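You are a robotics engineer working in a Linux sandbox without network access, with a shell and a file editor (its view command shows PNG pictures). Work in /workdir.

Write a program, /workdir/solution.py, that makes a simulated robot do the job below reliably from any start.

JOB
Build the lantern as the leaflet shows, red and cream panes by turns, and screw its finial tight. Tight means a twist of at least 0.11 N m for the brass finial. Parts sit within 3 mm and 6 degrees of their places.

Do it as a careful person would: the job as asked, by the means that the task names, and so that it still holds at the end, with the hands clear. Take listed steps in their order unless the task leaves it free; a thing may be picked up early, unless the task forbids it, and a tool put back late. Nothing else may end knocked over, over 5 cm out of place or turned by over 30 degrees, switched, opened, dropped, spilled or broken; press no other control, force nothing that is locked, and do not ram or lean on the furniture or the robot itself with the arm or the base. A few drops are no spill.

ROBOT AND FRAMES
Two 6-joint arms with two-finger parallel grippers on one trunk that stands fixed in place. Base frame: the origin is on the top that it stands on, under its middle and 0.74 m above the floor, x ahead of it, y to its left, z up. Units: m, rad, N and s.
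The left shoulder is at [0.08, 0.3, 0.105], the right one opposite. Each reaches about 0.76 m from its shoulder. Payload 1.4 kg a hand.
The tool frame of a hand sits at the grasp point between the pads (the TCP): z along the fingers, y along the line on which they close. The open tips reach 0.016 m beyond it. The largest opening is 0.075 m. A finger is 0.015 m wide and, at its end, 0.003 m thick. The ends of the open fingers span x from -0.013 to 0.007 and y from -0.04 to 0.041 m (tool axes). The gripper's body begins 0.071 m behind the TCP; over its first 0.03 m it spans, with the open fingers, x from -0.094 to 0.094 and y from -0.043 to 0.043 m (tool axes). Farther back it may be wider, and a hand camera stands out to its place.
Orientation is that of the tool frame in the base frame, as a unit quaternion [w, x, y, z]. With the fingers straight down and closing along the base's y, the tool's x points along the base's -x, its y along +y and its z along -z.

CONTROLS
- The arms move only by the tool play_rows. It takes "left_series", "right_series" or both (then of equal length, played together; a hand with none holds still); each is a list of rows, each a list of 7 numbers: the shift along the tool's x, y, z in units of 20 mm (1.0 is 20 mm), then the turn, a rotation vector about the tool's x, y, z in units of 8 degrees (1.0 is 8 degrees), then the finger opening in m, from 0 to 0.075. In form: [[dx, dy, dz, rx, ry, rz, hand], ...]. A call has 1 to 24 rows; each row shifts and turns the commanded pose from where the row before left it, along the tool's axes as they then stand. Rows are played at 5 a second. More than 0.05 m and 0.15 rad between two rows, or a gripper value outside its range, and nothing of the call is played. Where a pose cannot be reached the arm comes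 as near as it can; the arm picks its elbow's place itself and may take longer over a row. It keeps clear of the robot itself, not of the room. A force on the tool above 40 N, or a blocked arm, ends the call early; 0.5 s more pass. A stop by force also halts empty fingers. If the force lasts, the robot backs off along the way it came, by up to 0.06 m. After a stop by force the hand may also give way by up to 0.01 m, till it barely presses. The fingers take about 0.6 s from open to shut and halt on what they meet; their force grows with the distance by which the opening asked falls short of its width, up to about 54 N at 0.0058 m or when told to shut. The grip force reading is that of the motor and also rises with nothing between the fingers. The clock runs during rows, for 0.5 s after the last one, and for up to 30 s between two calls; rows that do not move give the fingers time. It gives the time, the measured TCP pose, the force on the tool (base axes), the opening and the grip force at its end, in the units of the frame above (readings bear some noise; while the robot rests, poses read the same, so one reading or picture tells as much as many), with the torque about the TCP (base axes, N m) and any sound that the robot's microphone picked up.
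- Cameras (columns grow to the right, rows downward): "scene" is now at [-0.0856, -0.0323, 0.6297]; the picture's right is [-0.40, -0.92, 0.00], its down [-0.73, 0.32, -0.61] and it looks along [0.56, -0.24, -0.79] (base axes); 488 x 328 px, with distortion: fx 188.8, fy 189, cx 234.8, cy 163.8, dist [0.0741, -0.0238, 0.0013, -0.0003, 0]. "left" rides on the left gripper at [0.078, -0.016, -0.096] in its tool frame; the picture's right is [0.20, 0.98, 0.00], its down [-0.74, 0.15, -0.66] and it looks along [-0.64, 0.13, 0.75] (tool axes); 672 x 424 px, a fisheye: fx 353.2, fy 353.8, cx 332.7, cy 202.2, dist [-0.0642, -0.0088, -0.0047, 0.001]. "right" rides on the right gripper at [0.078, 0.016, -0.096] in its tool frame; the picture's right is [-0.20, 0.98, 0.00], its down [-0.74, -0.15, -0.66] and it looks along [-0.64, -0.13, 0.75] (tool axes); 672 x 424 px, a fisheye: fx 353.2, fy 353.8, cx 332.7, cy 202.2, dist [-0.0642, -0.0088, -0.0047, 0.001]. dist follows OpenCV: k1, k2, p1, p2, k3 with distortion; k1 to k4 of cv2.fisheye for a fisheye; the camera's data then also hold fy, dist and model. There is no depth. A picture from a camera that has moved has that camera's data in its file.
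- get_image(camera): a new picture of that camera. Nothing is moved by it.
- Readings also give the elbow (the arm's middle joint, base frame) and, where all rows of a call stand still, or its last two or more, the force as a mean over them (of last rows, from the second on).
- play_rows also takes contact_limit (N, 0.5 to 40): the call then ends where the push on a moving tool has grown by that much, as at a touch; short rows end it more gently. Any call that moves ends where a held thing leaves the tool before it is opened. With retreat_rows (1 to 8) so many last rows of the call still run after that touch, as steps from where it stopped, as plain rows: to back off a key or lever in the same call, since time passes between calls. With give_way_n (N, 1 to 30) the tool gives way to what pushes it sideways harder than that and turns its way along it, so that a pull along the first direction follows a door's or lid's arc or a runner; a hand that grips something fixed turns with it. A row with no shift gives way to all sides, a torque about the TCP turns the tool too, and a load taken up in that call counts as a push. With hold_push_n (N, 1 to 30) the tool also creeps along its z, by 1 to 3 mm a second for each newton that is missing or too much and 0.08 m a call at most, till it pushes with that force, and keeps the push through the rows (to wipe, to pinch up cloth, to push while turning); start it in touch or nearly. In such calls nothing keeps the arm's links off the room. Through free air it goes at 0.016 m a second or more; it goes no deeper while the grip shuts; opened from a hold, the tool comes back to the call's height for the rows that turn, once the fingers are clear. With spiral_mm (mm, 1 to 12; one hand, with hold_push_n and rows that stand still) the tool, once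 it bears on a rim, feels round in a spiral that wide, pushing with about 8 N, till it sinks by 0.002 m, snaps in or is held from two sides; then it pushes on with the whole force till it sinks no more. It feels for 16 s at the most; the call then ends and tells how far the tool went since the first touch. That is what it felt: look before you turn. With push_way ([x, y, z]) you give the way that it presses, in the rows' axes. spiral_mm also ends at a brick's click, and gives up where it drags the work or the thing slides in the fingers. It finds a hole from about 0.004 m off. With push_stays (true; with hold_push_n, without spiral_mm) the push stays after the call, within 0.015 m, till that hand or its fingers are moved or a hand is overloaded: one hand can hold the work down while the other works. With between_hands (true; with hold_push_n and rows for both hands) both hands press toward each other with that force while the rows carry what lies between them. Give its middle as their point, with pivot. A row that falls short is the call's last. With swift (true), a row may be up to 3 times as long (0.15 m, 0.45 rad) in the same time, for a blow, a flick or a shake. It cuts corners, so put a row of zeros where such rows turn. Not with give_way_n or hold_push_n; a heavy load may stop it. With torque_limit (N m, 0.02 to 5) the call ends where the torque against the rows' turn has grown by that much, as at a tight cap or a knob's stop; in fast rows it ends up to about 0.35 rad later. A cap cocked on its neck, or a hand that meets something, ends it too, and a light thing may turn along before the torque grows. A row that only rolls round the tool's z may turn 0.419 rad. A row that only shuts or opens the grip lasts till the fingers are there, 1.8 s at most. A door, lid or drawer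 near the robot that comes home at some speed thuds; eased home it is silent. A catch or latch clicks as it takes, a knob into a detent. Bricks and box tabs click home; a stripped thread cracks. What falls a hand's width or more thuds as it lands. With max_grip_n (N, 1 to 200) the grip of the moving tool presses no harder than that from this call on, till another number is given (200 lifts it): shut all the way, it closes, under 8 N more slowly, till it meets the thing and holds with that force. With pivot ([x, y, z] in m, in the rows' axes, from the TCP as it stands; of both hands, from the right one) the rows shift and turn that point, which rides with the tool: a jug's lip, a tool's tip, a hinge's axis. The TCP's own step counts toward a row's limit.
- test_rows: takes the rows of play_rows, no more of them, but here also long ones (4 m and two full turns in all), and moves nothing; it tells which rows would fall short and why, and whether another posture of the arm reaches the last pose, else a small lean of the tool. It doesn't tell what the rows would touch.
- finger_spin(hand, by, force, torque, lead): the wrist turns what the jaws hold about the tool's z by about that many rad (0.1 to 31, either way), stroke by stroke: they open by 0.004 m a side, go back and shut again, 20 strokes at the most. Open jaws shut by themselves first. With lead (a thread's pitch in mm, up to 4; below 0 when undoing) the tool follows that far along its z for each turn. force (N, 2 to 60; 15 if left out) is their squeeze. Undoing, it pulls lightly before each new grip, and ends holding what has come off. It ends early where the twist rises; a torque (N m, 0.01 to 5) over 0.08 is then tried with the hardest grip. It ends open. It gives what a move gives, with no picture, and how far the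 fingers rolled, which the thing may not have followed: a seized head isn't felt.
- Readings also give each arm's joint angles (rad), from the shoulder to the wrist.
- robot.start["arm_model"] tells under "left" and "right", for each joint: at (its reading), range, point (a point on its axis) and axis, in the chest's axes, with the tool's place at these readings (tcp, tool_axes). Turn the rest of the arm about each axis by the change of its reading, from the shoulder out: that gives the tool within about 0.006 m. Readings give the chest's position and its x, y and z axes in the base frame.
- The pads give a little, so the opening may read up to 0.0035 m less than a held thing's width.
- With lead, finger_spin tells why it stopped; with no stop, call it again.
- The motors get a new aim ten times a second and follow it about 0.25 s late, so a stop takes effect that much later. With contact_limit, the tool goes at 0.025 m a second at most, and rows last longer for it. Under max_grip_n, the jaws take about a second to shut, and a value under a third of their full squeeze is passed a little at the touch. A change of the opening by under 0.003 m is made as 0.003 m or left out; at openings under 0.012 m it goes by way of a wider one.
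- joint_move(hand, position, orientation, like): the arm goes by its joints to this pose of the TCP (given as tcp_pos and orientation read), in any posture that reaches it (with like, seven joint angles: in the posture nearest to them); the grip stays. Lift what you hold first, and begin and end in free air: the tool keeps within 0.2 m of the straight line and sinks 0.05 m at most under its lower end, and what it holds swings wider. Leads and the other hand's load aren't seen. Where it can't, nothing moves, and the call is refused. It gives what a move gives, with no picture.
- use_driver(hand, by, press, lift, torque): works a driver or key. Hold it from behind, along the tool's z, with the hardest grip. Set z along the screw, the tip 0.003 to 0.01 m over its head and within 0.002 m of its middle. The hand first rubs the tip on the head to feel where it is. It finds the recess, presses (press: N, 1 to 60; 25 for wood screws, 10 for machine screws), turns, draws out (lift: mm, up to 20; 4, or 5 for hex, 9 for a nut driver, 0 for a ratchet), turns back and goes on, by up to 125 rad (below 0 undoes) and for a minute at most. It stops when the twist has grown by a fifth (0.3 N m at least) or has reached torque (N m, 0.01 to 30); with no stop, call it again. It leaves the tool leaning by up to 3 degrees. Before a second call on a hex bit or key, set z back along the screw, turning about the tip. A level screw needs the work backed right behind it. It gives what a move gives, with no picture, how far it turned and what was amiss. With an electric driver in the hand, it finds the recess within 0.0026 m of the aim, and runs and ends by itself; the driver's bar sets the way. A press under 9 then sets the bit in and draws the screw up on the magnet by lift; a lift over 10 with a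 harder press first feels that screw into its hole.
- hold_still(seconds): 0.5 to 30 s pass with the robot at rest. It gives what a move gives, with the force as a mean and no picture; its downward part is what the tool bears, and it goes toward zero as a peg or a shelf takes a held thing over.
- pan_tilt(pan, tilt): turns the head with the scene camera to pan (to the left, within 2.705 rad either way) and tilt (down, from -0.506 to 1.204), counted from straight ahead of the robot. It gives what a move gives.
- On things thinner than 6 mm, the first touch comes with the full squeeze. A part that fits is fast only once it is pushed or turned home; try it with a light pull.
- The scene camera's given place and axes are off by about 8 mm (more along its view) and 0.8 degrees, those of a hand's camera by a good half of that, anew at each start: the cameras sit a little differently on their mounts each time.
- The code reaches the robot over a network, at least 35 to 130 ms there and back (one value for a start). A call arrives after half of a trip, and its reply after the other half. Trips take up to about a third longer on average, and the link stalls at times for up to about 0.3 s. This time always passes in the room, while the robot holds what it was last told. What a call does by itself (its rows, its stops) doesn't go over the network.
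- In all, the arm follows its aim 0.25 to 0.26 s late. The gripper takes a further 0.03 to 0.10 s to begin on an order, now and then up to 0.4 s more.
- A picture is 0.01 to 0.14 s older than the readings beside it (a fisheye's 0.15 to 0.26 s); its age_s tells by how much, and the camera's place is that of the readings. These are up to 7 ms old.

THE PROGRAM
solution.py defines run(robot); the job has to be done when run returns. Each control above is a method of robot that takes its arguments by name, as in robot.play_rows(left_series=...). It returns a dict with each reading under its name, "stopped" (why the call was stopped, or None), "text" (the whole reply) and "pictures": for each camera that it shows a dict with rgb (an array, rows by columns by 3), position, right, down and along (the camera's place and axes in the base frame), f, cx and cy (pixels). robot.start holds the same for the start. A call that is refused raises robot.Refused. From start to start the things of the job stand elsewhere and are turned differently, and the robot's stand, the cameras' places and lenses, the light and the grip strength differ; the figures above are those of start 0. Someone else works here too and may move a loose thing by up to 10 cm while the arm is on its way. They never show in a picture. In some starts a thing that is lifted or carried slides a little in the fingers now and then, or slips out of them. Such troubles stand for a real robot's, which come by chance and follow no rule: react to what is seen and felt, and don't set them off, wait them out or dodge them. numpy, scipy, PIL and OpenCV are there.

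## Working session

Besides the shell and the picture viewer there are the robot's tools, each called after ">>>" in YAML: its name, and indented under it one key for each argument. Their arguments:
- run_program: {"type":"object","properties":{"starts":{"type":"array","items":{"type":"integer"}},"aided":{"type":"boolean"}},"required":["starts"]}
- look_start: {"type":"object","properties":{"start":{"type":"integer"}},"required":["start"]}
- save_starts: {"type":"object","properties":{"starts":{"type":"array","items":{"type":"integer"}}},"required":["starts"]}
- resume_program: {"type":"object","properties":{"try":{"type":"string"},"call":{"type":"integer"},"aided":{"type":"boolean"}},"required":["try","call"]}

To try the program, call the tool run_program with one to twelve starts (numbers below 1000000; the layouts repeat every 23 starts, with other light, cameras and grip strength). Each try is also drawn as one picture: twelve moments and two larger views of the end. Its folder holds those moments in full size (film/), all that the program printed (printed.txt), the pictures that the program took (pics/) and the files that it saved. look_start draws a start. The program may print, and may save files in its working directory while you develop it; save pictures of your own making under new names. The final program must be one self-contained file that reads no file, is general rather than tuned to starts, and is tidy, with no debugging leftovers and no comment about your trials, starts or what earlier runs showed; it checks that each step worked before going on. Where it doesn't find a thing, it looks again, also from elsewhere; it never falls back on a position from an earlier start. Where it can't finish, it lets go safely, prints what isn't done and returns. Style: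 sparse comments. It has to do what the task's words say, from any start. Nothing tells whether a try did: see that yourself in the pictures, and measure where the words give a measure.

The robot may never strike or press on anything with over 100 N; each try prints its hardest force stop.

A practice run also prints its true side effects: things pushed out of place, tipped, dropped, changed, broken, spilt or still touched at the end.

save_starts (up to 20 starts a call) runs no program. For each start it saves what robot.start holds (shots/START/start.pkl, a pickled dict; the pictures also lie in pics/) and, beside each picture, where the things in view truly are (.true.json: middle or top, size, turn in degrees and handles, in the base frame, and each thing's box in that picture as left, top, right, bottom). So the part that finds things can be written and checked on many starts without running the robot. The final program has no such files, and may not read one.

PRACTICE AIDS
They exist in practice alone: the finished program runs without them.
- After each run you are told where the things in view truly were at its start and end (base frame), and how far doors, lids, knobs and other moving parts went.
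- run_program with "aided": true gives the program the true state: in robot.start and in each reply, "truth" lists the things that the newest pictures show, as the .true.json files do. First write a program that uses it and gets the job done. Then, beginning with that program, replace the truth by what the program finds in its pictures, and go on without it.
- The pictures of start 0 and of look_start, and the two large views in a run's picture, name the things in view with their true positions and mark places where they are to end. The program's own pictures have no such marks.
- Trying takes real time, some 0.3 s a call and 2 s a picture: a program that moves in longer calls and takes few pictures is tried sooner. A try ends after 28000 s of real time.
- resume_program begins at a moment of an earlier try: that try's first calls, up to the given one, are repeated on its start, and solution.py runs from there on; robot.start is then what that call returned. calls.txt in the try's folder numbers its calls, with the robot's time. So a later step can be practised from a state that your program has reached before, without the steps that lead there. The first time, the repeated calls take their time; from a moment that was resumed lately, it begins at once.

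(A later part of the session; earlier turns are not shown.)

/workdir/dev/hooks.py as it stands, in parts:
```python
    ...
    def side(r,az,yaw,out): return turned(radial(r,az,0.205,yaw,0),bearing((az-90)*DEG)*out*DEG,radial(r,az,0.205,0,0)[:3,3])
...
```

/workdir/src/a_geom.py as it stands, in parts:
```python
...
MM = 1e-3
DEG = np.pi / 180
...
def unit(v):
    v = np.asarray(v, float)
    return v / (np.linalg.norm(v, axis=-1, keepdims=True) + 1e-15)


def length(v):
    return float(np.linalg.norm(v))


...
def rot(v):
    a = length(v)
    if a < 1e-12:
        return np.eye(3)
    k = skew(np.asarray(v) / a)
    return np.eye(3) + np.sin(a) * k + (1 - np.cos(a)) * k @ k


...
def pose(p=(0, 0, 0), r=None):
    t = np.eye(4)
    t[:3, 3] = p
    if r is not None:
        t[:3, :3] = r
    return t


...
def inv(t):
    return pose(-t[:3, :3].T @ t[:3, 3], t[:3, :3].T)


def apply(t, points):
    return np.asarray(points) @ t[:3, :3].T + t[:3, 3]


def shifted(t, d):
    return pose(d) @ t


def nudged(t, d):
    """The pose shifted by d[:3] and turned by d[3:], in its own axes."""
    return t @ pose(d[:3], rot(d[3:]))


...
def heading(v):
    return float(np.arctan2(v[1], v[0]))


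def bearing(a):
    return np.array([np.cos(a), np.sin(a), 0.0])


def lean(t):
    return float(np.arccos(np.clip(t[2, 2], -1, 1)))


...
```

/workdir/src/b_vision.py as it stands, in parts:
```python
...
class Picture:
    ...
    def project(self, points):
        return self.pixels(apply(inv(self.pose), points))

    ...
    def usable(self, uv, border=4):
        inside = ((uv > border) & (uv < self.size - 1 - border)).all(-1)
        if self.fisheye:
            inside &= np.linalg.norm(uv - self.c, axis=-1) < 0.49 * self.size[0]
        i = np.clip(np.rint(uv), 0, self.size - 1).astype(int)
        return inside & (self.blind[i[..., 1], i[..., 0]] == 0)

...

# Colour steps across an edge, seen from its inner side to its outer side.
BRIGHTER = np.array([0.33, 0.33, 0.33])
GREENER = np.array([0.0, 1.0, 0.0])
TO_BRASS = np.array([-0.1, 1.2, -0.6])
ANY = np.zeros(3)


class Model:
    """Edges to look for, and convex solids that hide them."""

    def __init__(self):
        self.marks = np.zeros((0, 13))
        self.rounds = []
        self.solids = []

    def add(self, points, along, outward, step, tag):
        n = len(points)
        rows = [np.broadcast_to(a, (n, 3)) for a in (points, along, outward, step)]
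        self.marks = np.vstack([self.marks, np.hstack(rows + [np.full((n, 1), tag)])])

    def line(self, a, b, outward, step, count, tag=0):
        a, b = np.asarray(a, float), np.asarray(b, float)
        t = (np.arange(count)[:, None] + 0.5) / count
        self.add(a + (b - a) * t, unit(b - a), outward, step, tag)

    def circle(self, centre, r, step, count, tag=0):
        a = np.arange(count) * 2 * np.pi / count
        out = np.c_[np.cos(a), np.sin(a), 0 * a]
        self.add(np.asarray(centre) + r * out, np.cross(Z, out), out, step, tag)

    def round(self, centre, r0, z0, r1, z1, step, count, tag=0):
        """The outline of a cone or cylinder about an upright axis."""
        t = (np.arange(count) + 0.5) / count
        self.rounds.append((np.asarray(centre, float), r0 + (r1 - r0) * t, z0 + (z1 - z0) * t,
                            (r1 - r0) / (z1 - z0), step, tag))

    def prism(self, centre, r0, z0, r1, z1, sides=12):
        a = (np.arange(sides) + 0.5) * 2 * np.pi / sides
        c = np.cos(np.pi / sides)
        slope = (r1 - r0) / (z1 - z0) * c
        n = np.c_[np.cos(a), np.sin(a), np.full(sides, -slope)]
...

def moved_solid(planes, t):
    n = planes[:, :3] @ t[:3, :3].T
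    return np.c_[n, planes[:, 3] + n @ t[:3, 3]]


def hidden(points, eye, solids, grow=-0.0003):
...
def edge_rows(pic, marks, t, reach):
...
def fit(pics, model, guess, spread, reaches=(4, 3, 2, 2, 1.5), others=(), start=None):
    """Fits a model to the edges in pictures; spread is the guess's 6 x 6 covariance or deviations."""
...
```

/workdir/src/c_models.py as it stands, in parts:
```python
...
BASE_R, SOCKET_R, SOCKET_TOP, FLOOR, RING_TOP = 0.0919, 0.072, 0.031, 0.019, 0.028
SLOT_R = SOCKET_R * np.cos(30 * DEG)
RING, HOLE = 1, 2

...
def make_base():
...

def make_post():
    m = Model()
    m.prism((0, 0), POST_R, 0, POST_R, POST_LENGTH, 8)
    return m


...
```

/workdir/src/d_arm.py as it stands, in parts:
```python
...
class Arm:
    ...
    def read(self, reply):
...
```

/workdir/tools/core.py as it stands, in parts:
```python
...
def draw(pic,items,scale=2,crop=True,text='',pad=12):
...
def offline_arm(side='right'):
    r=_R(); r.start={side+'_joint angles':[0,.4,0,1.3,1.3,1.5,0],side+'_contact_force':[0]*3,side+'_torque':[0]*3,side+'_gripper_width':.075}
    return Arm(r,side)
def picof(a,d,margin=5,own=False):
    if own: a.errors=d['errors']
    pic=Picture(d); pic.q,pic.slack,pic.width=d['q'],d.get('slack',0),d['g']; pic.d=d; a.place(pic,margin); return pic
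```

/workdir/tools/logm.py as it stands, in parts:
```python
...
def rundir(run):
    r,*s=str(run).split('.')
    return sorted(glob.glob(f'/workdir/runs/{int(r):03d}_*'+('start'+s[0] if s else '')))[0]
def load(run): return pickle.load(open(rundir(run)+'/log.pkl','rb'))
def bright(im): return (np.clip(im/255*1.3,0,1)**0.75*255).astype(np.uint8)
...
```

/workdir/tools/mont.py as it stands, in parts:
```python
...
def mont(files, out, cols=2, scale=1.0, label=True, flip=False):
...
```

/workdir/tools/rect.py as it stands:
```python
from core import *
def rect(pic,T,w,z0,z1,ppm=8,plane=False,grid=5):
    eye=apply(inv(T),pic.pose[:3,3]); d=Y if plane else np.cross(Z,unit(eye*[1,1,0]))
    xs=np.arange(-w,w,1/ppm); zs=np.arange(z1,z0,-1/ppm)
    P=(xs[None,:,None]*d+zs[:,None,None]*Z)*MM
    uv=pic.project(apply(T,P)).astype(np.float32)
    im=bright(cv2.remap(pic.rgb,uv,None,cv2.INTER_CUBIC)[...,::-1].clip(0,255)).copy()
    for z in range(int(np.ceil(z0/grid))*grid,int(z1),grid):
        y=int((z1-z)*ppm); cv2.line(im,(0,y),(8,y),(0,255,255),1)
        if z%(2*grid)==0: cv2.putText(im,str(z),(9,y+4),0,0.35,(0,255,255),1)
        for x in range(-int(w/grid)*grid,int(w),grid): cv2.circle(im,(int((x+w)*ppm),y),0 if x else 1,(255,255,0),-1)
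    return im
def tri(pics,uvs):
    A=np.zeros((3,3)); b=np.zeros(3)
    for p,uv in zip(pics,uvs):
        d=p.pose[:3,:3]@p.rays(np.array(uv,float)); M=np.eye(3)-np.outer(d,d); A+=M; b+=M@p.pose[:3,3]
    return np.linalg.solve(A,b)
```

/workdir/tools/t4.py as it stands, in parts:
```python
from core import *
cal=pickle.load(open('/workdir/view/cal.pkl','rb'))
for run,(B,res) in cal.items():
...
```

View /workdir/view/a.png

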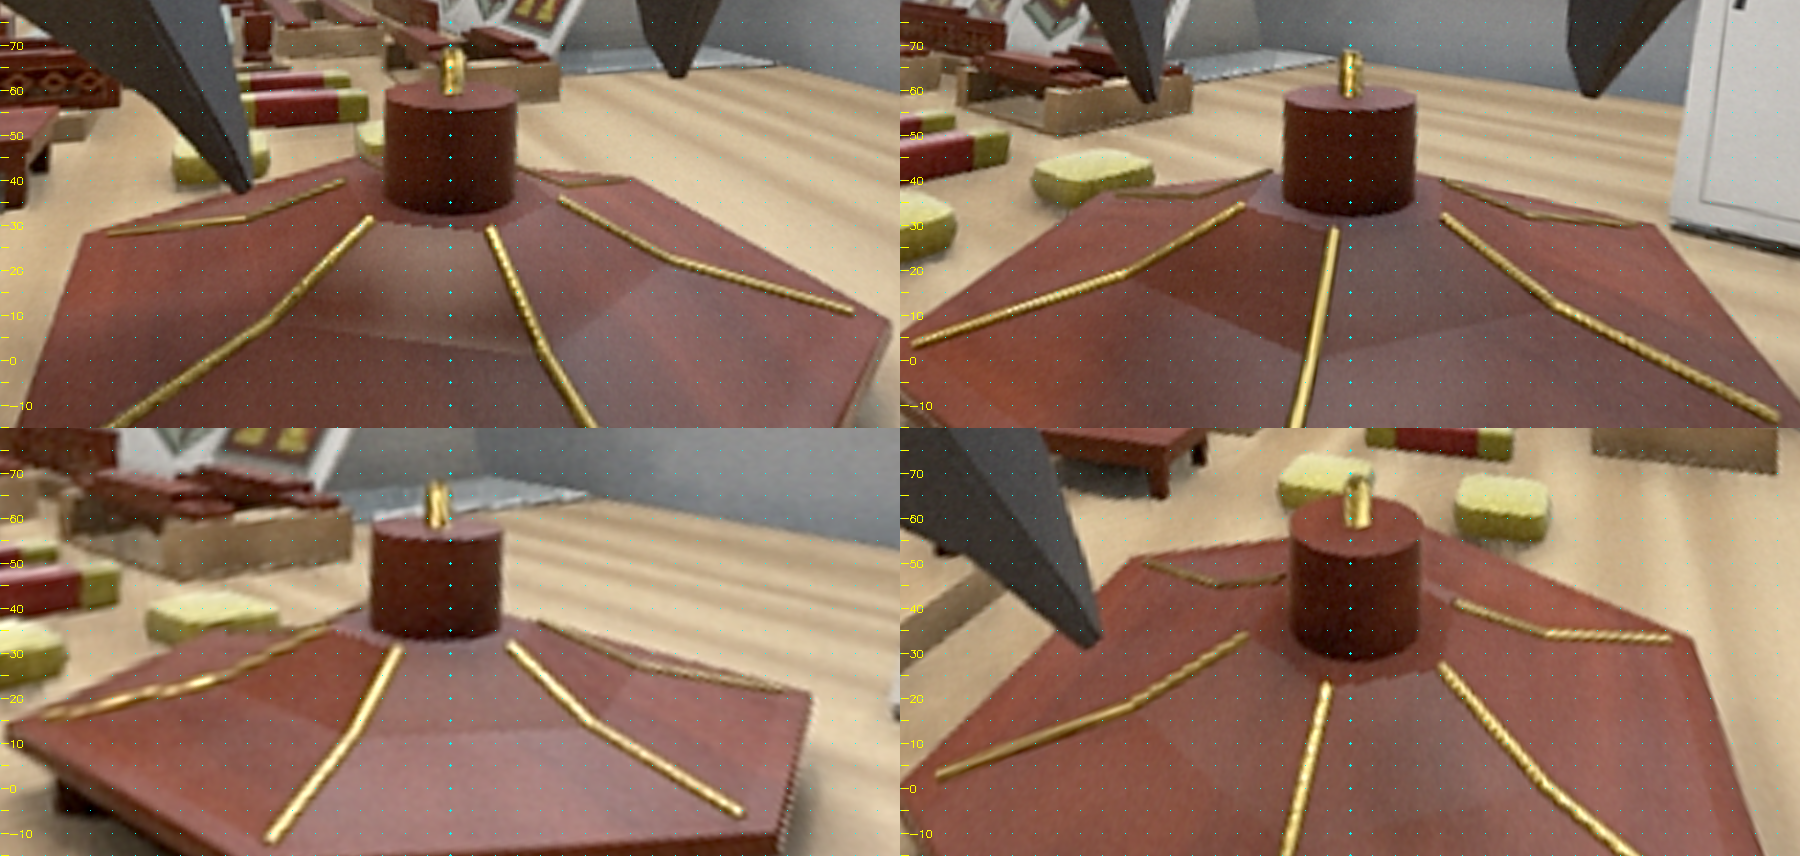

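View /workdir/view/b.png

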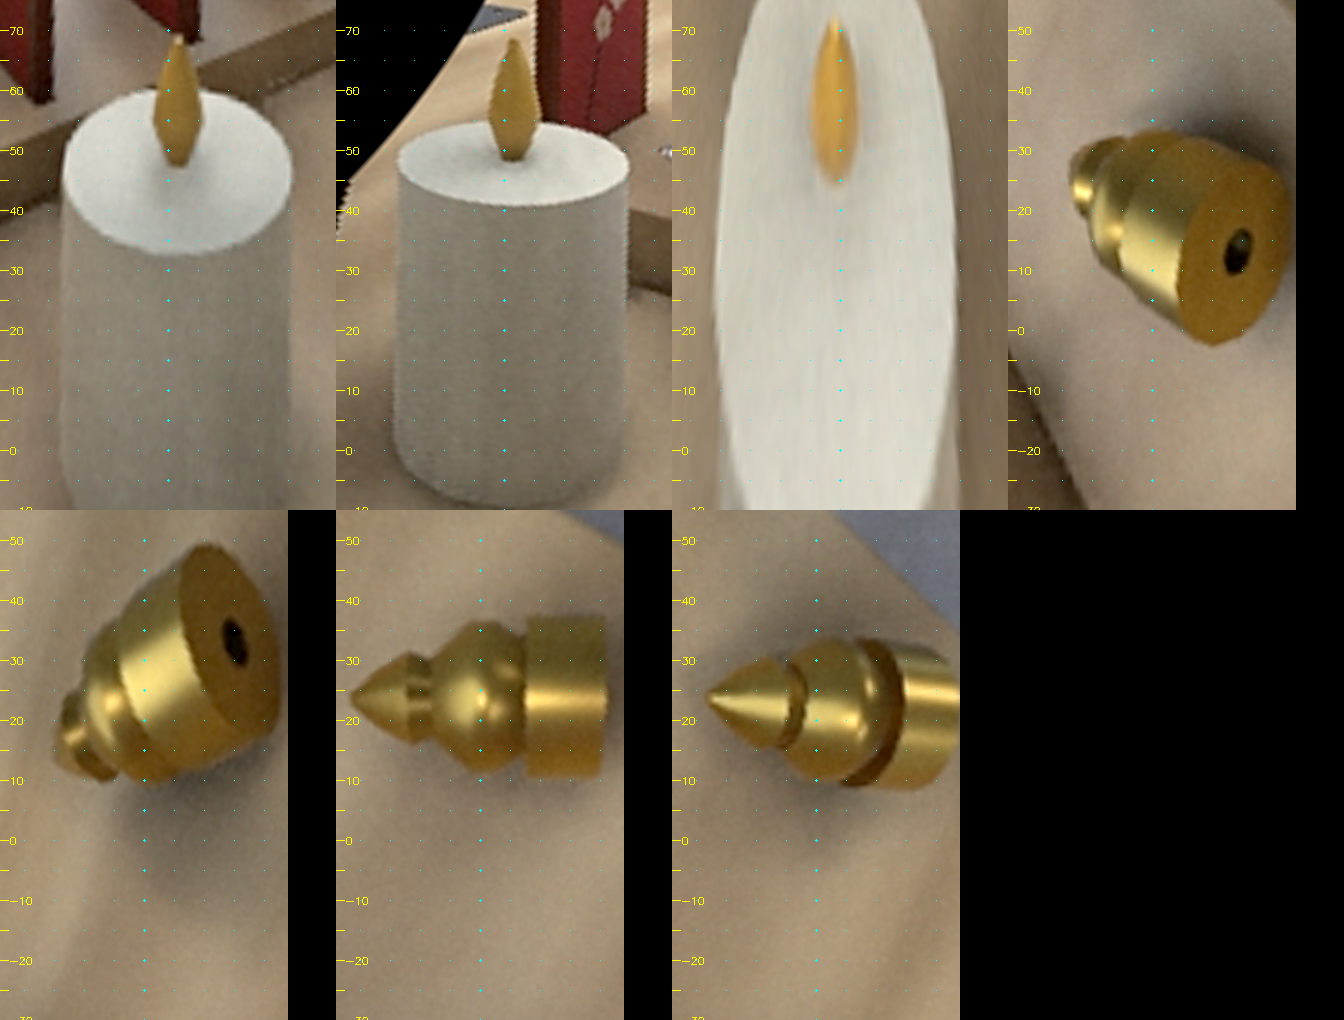

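```bash
cd /workdir/tools; cat > t14.py <<'EOF'
from rect import *
L=load(11); err,B,parts=pickle.load(open(rundir(11)+'/cal.pkl','rb'))
a=offline_arm(); a.errors=err
P=[picof(a,d) for d in L]
get=lambda k:sorted([shifted(T,Z*B[2,3]) for kk,T in parts if kk==k],key=lambda T:T[0,3])
ims=[rect(P[i],T@pose(-X*.0025),38,-5,145,6,True) for i,T in ((31,get('RED')[0]),(37,get('RED')[2]),(37,get('CREAM')[0]),(33,get('CREAM')[0]))]
mont(ims,'/workdir/view/a.png',4,1)
# top-down maps
def top(pic,z,x0,x1,y0,y1,ppm):
    xs=np.arange(x1,x0,-MM/ppm); ys=np.arange(y1,y0,-MM/ppm)
    Pw=np.stack(np.broadcast_arrays(xs[:,None],ys[None,:],z+B[2,3]),-1)
    im=bright(cv2.remap(pic.rgb,pic.project(Pw).astype(np.float32),None,cv2.INTER_LINEAR)[...,::-1]).copy()
    for x in np.arange(np.ceil(x0*50),x1*50)/50:
        cv2.putText(im,'%.2f'%x,(0,int((x1-x)*1000*ppm)+4),0,.35,(255,0,0),1)
        for y in np.arange(np.ceil(y0*50),y1*50)/50: cv2.circle(im,(int((y1-y)*1000*ppm),int((x1-x)*1000*ppm)),1,(255,255,0),-1)
    for y in np.arange(np.ceil(y0*25),y1*25)/25: cv2.putText(im,'%.2f'%y,(int((y1-y)*1000*ppm)-14,10),0,.35,(255,0,0),1)
    return im
ims=[top(P[i],.014,.18,.32,-.08,.12,2.2) for i in (28,29,30)]+[top(P[i],.015,.18,.54,-.46,-.3,1.5) for i in (31,32,37)]+[top(P[i],0,.42,.75,-.55,.25,.8) for i in (21,29,33)]
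mont(ims,'/workdir/view/b.png',3,1)
EOF
python3 t14.py
```

```text
(no output)
```

View /workdir/view/a.png

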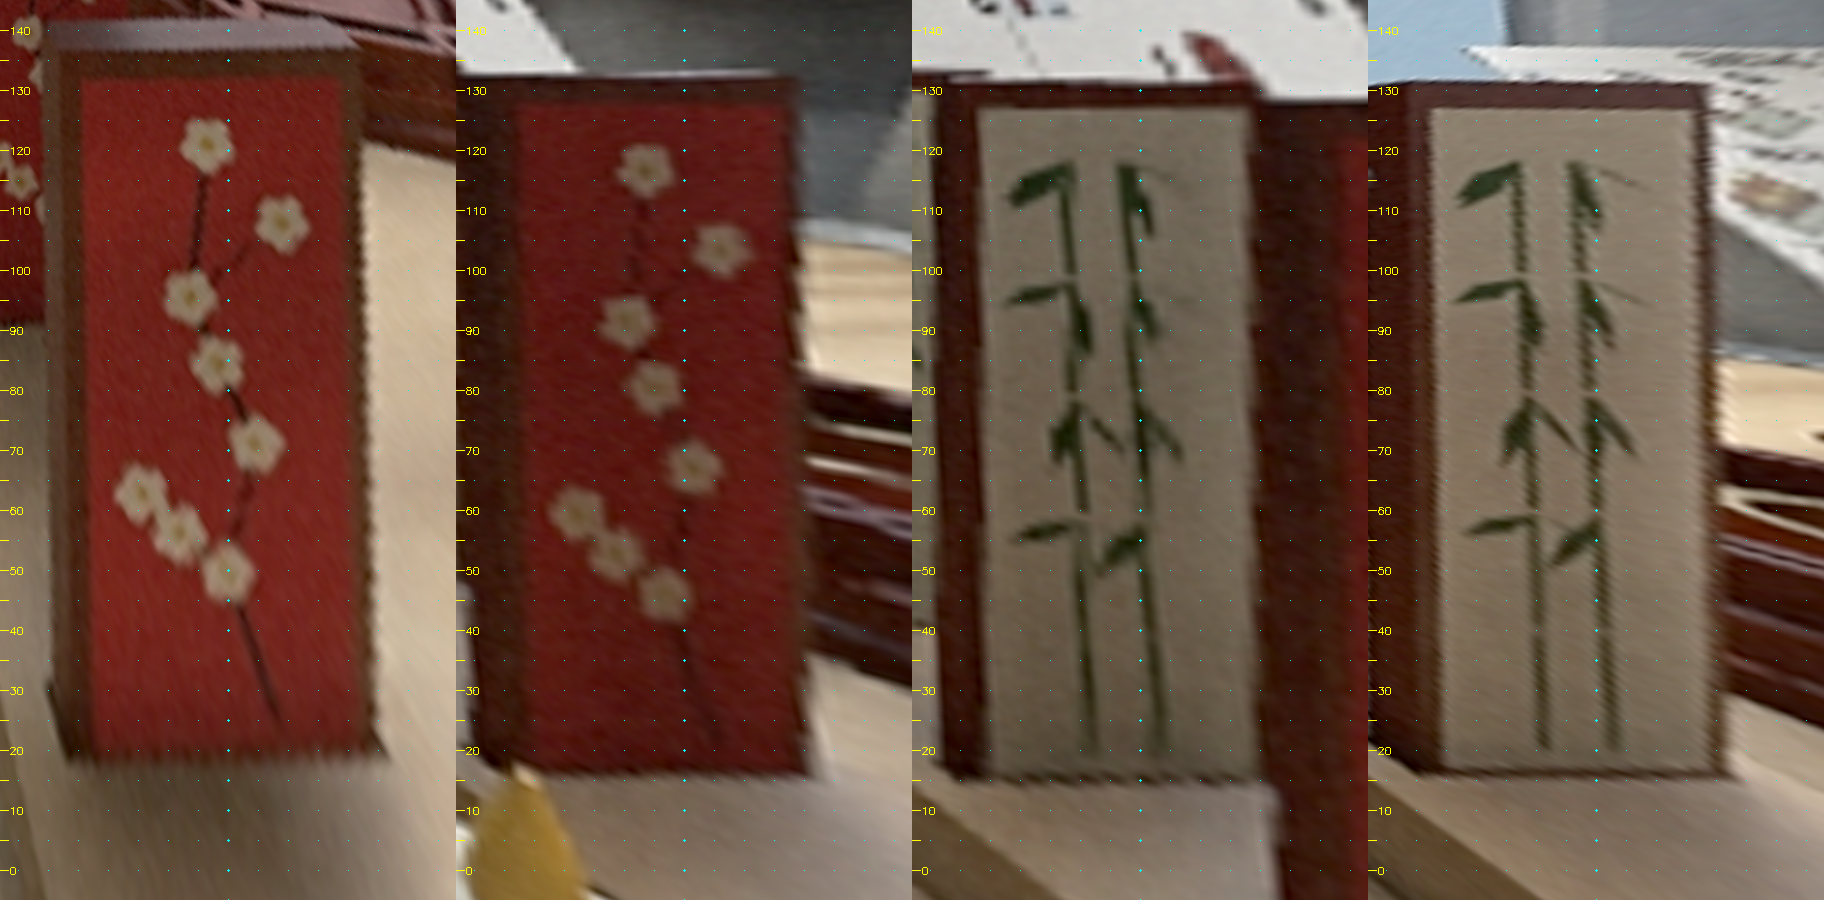

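View /workdir/view/b.png

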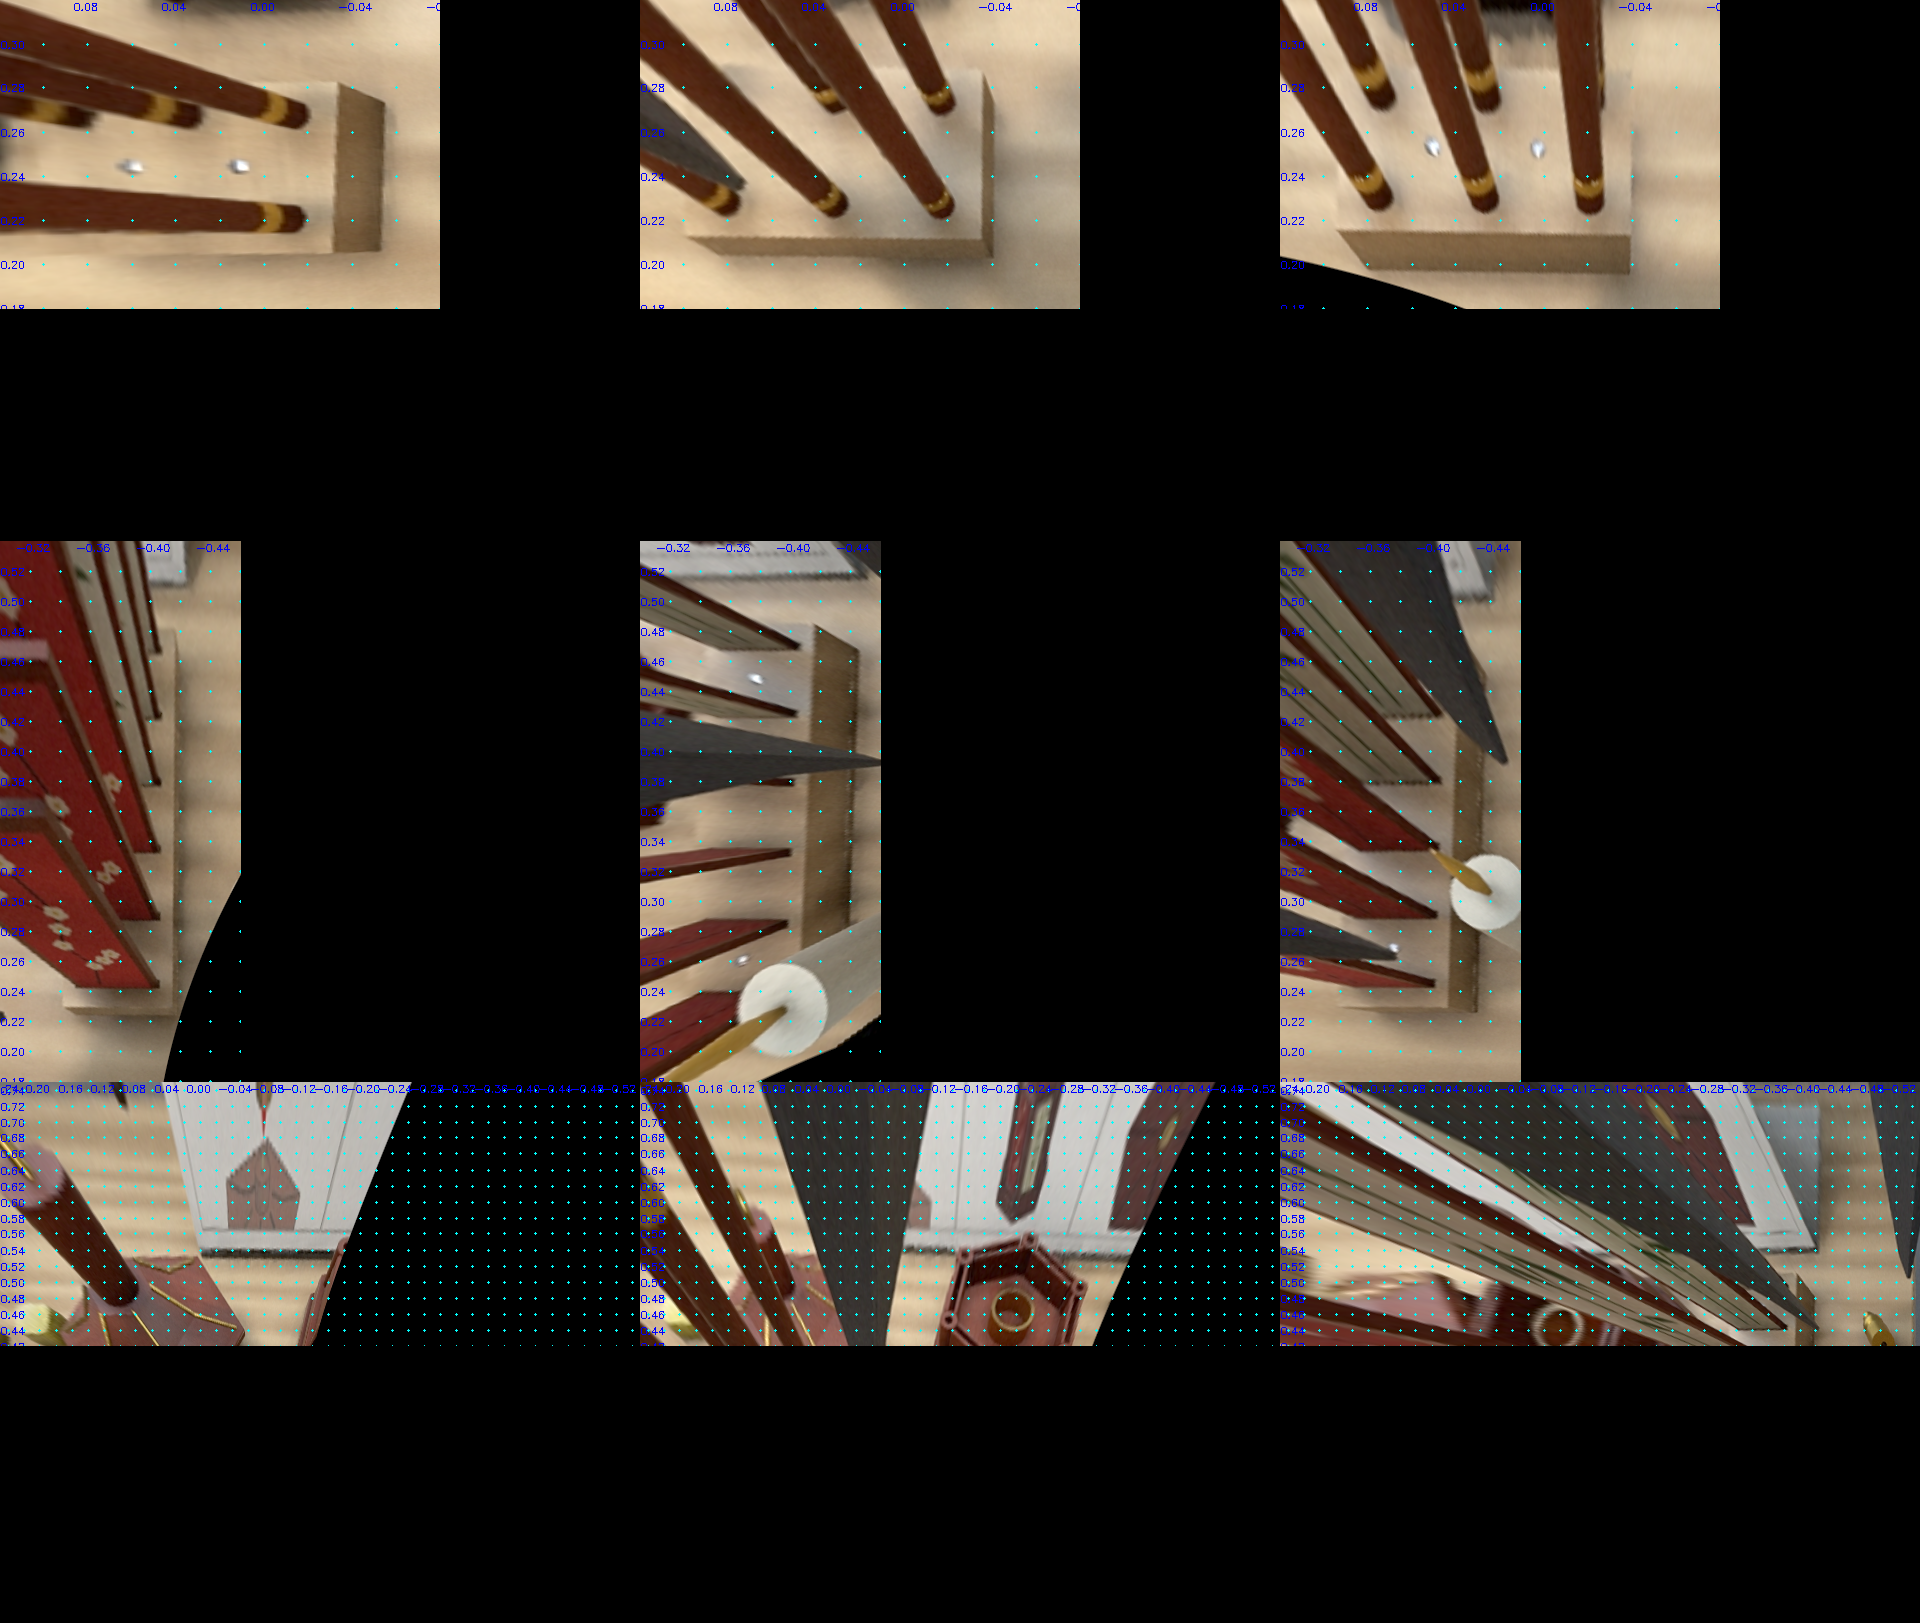

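```bash
cd /workdir; python3 - <<'EOF'
import re
s=open('src/b_vision.py').read()
i=s.index('# Colour steps across'); j=s.index('def moved_solid')
s=s[:i]+'''# Colour steps across an edge, seen from its inner side to its outer side.
BRIGHTER = np.array([0.33, 0.33, 0.33])
GREENER = np.array([0.0, 1.0, 0.0])
BLUER = np.array([-0.5, 0.0, 1.3])
REDDER = np.array([1.5, -1.0, -0.5])
TO_BRASS = np.array([-0.1, 1.2, -0.6])
ANY = np.zeros(3)


def marks_of(points, along, outward, step, tag):
    """Rows of point, direction, outer side, colour step and tag."""
    n = len(points)
    return np.hstack([np.broadcast_to(a, (n, 3)) for a in (points, along, outward, step)] + [np.full((n, 1), tag)])


def spaced(a, b, count):
    a, b = np.asarray(a, float), np.asarray(b, float)
    return a + (b - a) * (np.arange(count)[:, None] + 0.5) / count


class Model:
    """Edges to look for, and convex solids that hide them."""

    def __init__(self):
        self.marks = np.zeros((0, 13))
        self.contours = []
        self.solids = []

    def line(self, a, b, outward, step, count, tag=0):
        self.marks = np.vstack([self.marks, marks_of(spaced(a, b, count), unit(np.subtract(b, a)), outward, step, tag)])

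    def circle(self, centre, r, step, count, tag=0, outward=None):
        a = np.arange(count) * 2 * np.pi / count
        out = np.c_[np.cos(a), np.sin(a), 0 * a]
        rows = marks_of(np.asarray(centre) + r * out, np.cross(Z, out), out if outward is None else outward, step, tag)
        self.marks = np.vstack([self.marks, rows])

    def round(self, r0, z0, r1, z1, step, count, tag=0):
        """The outline of a cone or cylinder about the z axis."""
        r, z = spaced((r0, z0), (r1, z1), count).T
        slope = (r1 - r0) / (z1 - z0)

        def contour(eye):
            c = (r + slope * (eye[2] - z)) / max(length(eye[:2]), 1e-6)
            ok = np.tile(np.abs(c) < 0.95, 2)
            a = heading(eye) + np.outer([-1, 1], np.arccos(c.clip(-1, 1))).ravel()
            out = np.c_[np.cos(a), np.sin(a), 0 * a]
            points = out * np.tile(r, 2)[:, None] + np.outer(np.tile(z, 2), Z)
            return marks_of(points, unit(Z + slope * out), out, step, tag)[ok]

        self.contours.append(contour)

    def rod(self, a, b, r, step, count, tag=0):
        points, along = np.tile(spaced(a, b, count), (2, 1)), unit(np.subtract(b, a))
        sides = np.repeat([-1.0, 1.0], count)[:, None]

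        def contour(eye):
            out = unit(np.cross(along, eye - points)) * sides
            return marks_of(points + r * out, along, out, step, tag)

        self.contours.append(contour)

    def crease(self, a, b, face, other, step, count, tag=0):
        """An edge between two faces, which counts where just one of them is seen."""
        rows = marks_of(spaced(a, b, count), unit(np.subtract(b, a)), np.add(face, other), step, tag)
        self.contours.append(lambda eye: rows[:count * int(np.dot(face, eye - a) * np.dot(other, eye - a) < 0)])

    def prism(self, centre, r0, z0, r1, z1, sides=12):
        a = (np.arange(sides) + 0.5) * 2 * np.pi / sides
        c = np.cos(np.pi / sides)
        slope = (r1 - r0) / (z1 - z0) * c
        n = np.c_[np.cos(a), np.sin(a), np.full(sides, -slope)]
        walls = np.c_[n, n[:, :2] @ np.asarray(centre)[:2] + r0 * c - slope * z0] / np.hypot(1, slope)
        self.solids.append(np.vstack([walls, [0, 0, 1, z1], [0, 0, -1, -z0]]))

    def box(self, low, high, t=np.eye(4)):
        self.solids.append(box_solid(low, high, t))

    def include(self, other, t):
        def contour(eye):
            m = other.seen_from(apply(inv(t), eye))
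            return np.hstack([apply(t, m[:, :3]), m[:, 3:6] @ t[:3, :3].T, m[:, 6:9] @ t[:3, :3].T, m[:, 9:]])

        self.contours.append(contour)
        self.solids += [moved_solid(s, t) for s in other.solids]
        return self

    def seen_from(self, eye):
        return np.vstack([self.marks] + [contour(eye) for contour in self.contours])


def box_solid(low, high, t=np.eye(4)):
    return moved_solid(np.c_[np.vstack([np.eye(3), -np.eye(3)]), np.r_[high, -np.asarray(low)]], t)


'''+s[j:]
open('src/b_vision.py','w').write(s)
s=open('src/c_models.py').read()
i=s.index('def make_post')
s=s[:i]+'''def make_post(r=6.0, pin=3.7, tip=2.0, taper=4.0, shoulder=12.0, band=6.3, b0=16.0, b1=19.5):
    r, pin, tip, taper, shoulder, band, b0, b1 = np.array([r, pin, tip, taper, shoulder, band, b0, b1]) * MM
    m = Model()
    m.round(r, b1, r, POST_LENGTH - b1, GREENER, 22)
    m.prism((0, 0), r, shoulder, r, POST_LENGTH - shoulder, 16)
    m.prism((0, 0), pin, taper, pin, POST_LENGTH - taper, 8)
    for end, s, tag in ((0.0, 1, FOOT), (POST_LENGTH, -1, HEAD)):
        m.circle((0, 0, end + s * b0), band, -TO_BRASS, 20, tag, -s * Z)
        m.circle((0, 0, end + s * b1), band, -TO_BRASS, 20, tag, s * Z)
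        m.round(r, end + s * shoulder, r, end + s * b0, GREENER, 1)
        m.round(pin, end + s * taper, pin, end + s * shoulder, GREENER, 3, PIN)
        m.round(tip, end, pin, end + s * taper, GREENER, 2, PIN)
        m.circle((0, 0, end), tip, ANY, 8, PIN)
        m.circle((0, 0, end + s * shoulder), r, ANY, 14)
    return m


def make_pane(to_silk, frame=4.0, sunk=0.3, thick=5.0, wide=52.0):
    m = Model()
    x, y, z = thick / 2 * MM, wide / 2 * MM, PANE[2]
    frame *= MM
    m.box((-x, -y, 0), (x, y, z))
    for s in (-1, 1):
        for w in (-1, 1):
            m.crease((s * x, w * y, 0), (s * x, w * y, z), s * X, w * Y, GREENER, 16)
            m.line((s * x, w * (y - frame), frame), (s * x, w * (y - frame), z - frame), -w * Y, to_silk, 16, SILK)
        for level, w in ((0.0, -1), (z, 1)):
            m.crease((s * x, -y, level), (s * x, y, level), s * X, w * Z, GREENER, 10)
            m.crease((-x, s * y, level), (x, s * y, level), s * Y, w * Z, GREENER, 2)
            m.line((s * x, frame - y, level - w * frame), (s * x, y - frame, level - w * frame), -w * Z, to_silk, 10, SILK)
    return m


def make_candle(r=19.0, top=47.0, flame=4.2, belly=55.0):
    r, top, flame, belly = np.array([r, top, flame, belly]) * MM
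    m = Model()
    m.circle((0, 0, top), r, -Z, 40, RING)
    m.circle((0, 0, 0.0003), r, ANY, 30)
    m.round(r, 0, r, top, ANY, 10)
    m.round(flame, belly, 0.001, 0.066, BLUER, 4, PIN)
    m.circle((0, 0, belly), flame, BLUER, 10, PIN)
    m.prism((0, 0), r, 0, r, top, 20)
    m.prism((0, 0), flame * 0.8, top, 0.002, 0.066, 6)
    return m


def make_roof(eave=16.0, under=12.0, r0=24.5, z0=36.5, r1=53.0, z1=24.0, r2=85.0, z2=18.0, rib=1.1, hub=14.5, hub0=36.0, top=58.0, stud=2.5, tip=68.0):
    eave, under, r0, z0, r1, z1, r2, z2, rib, hub, hub0, top, stud, tip = np.array([eave, under, r0, z0, r1, z1, r2, z2, rib, hub, hub0, top, stud, tip]) * MM
    m = Model()
    m.prism((0, 0), BASE_R, under, BASE_R, eave, 6)
    m.prism((0, 0), BASE_R - 0.001, eave, r1, z1 - 0.001, 6)
    m.prism((0, 0), r1, z1 - 0.001, r0, z0 - 0.001, 6)
    m.prism((0, 0), hub, under, hub, top, 16)
    m.prism((0, 0), stud * 0.8, top, stud * 0.8, tip, 6)
    m.circle((0, 0, top), hub, ANY, 28, RING)
    m.circle((0, 0, hub0), hub, BRIGHTER, 20)
    m.round(hub, hub0, hub, top, BRIGHTER, 5)
    m.round(stud, top, stud, tip, -TO_BRASS, 4, PIN)
    for k in range(6):
        a, b, out = bearing(k * 60 * DEG), bearing((k + 1) * 60 * DEG), bearing((k * 60 + 30) * DEG)
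        m.rod(a * r0 + z0 * Z, a * r1 + z1 * Z, rib, -TO_BRASS, 6, RIB)
        m.rod(a * r1 + z1 * Z, a * r2 + z2 * Z, rib, -TO_BRASS, 6, RIB)
        m.crease(a * BASE_R + eave * Z, b * BASE_R + eave * Z, out, Z + 0.2 * out, GREENER, 12)
        m.crease(a * BASE_R + under * Z, b * BASE_R + under * Z, out, -Z, GREENER, 12)
        m.prism(a * SOCKET_R, 0.009, 0, 0.009, under, 6)
    return m


def make_finial(r=13.0, top=12.5, ra=9.5, za=14.0, rb=12.0, zb=19.5, rc=5.5, zc=27.5, rd=7.0, zd=31.0, hole=2.7, tip=41.0):
    r, top, ra, za, rb, zb, rc, zc, rd, zd, hole, tip = np.array([r, top, ra, za, rb, zb, rc, zc, rd, zd, hole, tip]) * MM
    m = Model()
    m.circle((0, 0, 0), r, BLUER, 28, RING)
    m.circle((0, 0, top), r, BLUER, 28, RING)
    m.circle((0, 0, 0), hole, BRIGHTER, 10, HOLE)
    for r0, z0, r1, z1, count in ((r, 0, r, top, 4), (ra, za, rb, zb, 2), (rb, zb, rc, zc, 3), (rd, zd, 0.0005, tip, 4)):
        m.round(r0, z0, r1, z1, BLUER, count, PIN if z1 == tip else 0)
        m.prism((0, 0), r0, z0, r1, z1, 16)
    m.circle((0, 0, zb), rb, BLUER, 24)
    m.circle((0, 0, zd), rd, BLUER, 14)
    return m


POST_R, POST_LENGTH = 0.006, 0.146
PANE = np.array([0.005, 0.052, 0.132])
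BASE, POST, CANDLE, ROOF, FINIAL = make_base(), make_post(), make_candle(), make_roof(), make_finial()
RED, CREAM = make_pane(REDDER), make_pane(GREENER)
'''
s=s.replace("RING, HOLE = 1, 2","RING, HOLE, FOOT, HEAD, PIN, SILK, RIB = range(1, 8)")
open('src/c_models.py','w').write(s)
EOF
cd tools; cat > bundle.py <<'EOF'
from rect import *
import inspect
def bundle(make,obs,free,extra=(),rounds=4,tie=(0.8*MM,0.2*DEG),init={},others=()):
    """obs: list of (pic, object index); poses list"""
    pics,poses=obs
    th={k:v.default for k,v in inspect.signature(make).parameters.items() if v.default is not inspect._empty}; th.update(init)
    cams={id(p):np.zeros(6) for p,_ in pics}; keys=list(cams); base={id(p):p.pose.copy() for p,_ in pics}
    for it in range(rounds):
        m=make(*extra,**th); data=[]
        for p,o in pics:
            p.pose=nudged(base[id(p)],cams[id(p)]); T=poses[o]; eye=apply(inv(T),p.pose[:3,3]); al=m.seen_from(eye)
            ok=p.usable(p.project(apply(T,al[:,:3])))&~hidden(al[:,:3],eye,m.solids)
            oth=list(others)+[moved_solid(s,U) for k,U in enumerate(poses) if k!=o for s in m.solids]
            if oth: ok&=~hidden(apply(T,al[:,:3]),p.pose[:3,3],oth,.0015)
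            if ok.sum()<5: continue
            mk=al[ok]; J,off,st=edge_rows(p,mk,T,3 if it==0 else 2 if it<3 else 1.5)
            data.append((p,o,eye,ok,mk,J,off,np.clip((st-.35)/1.2,0,1)**.5))
        n=len(free); cols=n+6*len(poses)+6*len(keys); R=[];Y_=[];W=[]
        ms=[make(*extra,**{**th,k:th[k]+1e-3}) for k in free]
        for p,o,eye,ok,mk,J,off,w in data:
            A=np.zeros((len(mk),cols))
            for i,mm in enumerate(ms):
                al=mm.seen_from(eye)
                if len(al)==len(ok): A[:,i]=((al[ok,:3]-mk[:,:3])*J[:,:3]).sum(1)/1e-3
            A[:,n+6*o:n+6*o+6]=J
            C=inv(p.pose)@poses[o]; g=J[:,:3]@C[:3,:3].T; c=apply(C,mk[:,:3]); k=n+6*len(poses)+6*keys.index(id(p))
            A[:,k:k+6]=-np.c_[g,np.cross(c,g)]
            R.append(A);Y_.append(off);W.append(w)
        A=np.vstack(R);y=np.concatenate(Y_);w=np.concatenate(W)
        pr=np.r_[np.full(n,1/2.0),np.tile([1/.01]*3+[1/.05]*3,len(poses)),np.tile([1/tie[0]]*3+[1/tie[1]]*3,len(keys))]**2
        x0=np.r_[np.zeros(n+6*len(poses)),np.concatenate([cams[k] for k in keys])]; d=np.zeros(cols)
        for sc in (2,1.2,.8,.6,.5):
            ww=(w/.6)**2/(1+((y-A@d)/sc)**2)**2; H=A.T@(A*ww[:,None])+np.diag(pr); d=np.linalg.solve(H,A.T@(ww*y)-pr*x0)
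        for i,k in enumerate(free): th[k]+=d[i]
        poses=[nudged(T,d[n+6*o:n+6*o+6]) for o,T in enumerate(poses)]
        for i,k in enumerate(keys): cams[k]=cams[k]+d[n+6*len(poses)+6*i:][:6]
    sd=np.sqrt(np.diag(np.linalg.inv(H)))
    print(make.__name__,' '.join('%s=%.2f(%.2f)'%(k,th[k],sd[i]) for i,k in enumerate(free)),'hit',((np.abs(y-A@d)<.8)&(w>.45)).mean().round(2))
    for p,_ in pics: p.pose=nudged(base[id(p)],cams[id(p)])
    return make(*extra,**th),poses
EOF
cat > t15.py <<'EOF'
from bundle import *
L=load(11); err,B,parts=pickle.load(open(rundir(11)+'/cal.pkl','rb'))
a=offline_arm(); a.errors=err
P=[picof(a,d) for d in L]
get=lambda k:sorted([shifted(T,Z*B[2,3]) for kk,T in parts if kk==k],key=lambda T:T[0,3])
ims=[]
def prefit(m,T,idx,others=(),sp=(.004,.02)):
    for i in idx:
        f=fit(P[i],m,T,[sp[0]]*3+[sp[1]]*3,(8,6,4,3,2,2),others); P[i].pose=T@inv(f.pose)@P[i].pose
    return T
idx=[17,18,19,20,21,22,23,28,24,25,26]
T=fit([P[i] for i in idx],ROOF,get('ROOF')[0],[.004]*3+[.02]*3,(8,6,4,3,2,2)).pose; prefit(ROOF,T,idx)
m,(T,)=bundle(make_roof,([(P[i],0) for i in idx],[T]),'eave under r0 z0 r1 z1 r2 z2 rib hub hub0 top stud'.split(),rounds=6); print(T[:3,3],lean(T)/DEG)
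ims+=[draw(P[i],[fit(P[i],m,T,[1e-4]*6,(1.5,))],1.6) for i in (17,21,22,28)]
idx=[37,38,40,35,32]
T=fit([P[i] for i in idx],CANDLE,get('CANDLE')[0],[.004]*3+[.02]*3,(8,6,4,3,2,2)).pose; prefit(CANDLE,T,idx)
m,(T,)=bundle(make_candle,([(P[i],0) for i in idx],[T]),'top flame belly'.split(),rounds=6); print(T[:3,3],lean(T)/DEG)
ims+=[draw(P[i],[fit(P[i],m,T,[1e-4]*6,(1.5,))],3) for i in (37,38,35)]
idx=[32,33,34,35,36]
F=pose(np.array([.41+.015,-.501+.0015,.012+B[2,3]]),rot(Z*30*DEG)@rot(Y*np.pi/2))@pose(-Z*.02)
T=fit([P[i] for i in idx],FINIAL,F,[.004]*3+[.1]*3,(10,8,6,4,3,2,2)).pose; prefit(FINIAL,T,idx)
m,(T,)=bundle(make_finial,([(P[i],0) for i in idx],[T]),'r top ra rb zb rc rd zd hole tip'.split(),rounds=6); print(T[:3,3],lean(T)/DEG,heading(T[:3,2])/DEG)
ims+=[draw(P[i],[fit(P[i],m,T,[1e-4]*6,(1.5,))],4) for i in idx]
mont(ims,'/workdir/view/a.png',4,1)
EOF
python3 t15.py
```

```text
make_roof eave=16.06(0.77) under=13.65(0.79) r0=24.25(1.84) z0=35.94(1.05) r1=48.23(0.37) z1=24.93(0.77) r2=84.96(1.97) z2=17.78(0.83) rib=0.86(0.01) hub=14.80(0.03) hub0=35.15(0.77) top=57.03(0.77) stud=1.90(0.08) hit 0.83
[ 0.4078  0.0344 -0.0032] 1.5051738802254377
make_candle top=45.24(0.27) flame=4.30(0.07) belly=51.96(0.38) hit 0.79
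[ 0.2792 -0.4763 -0.0031] 1.4320748601637325
make_finial r=12.70(0.07) top=12.01(0.15) ra=10.38(0.29) rb=11.93(0.10) zb=20.18(0.20) rc=6.04(0.32) rd=7.24(0.10) zd=31.39(0.22) hole=3.14(0.07) tip=41.98(0.33) hit 0.65
[ 0.4081 -0.5107  0.0074] 91.06142376150137 29.26601530056825
```

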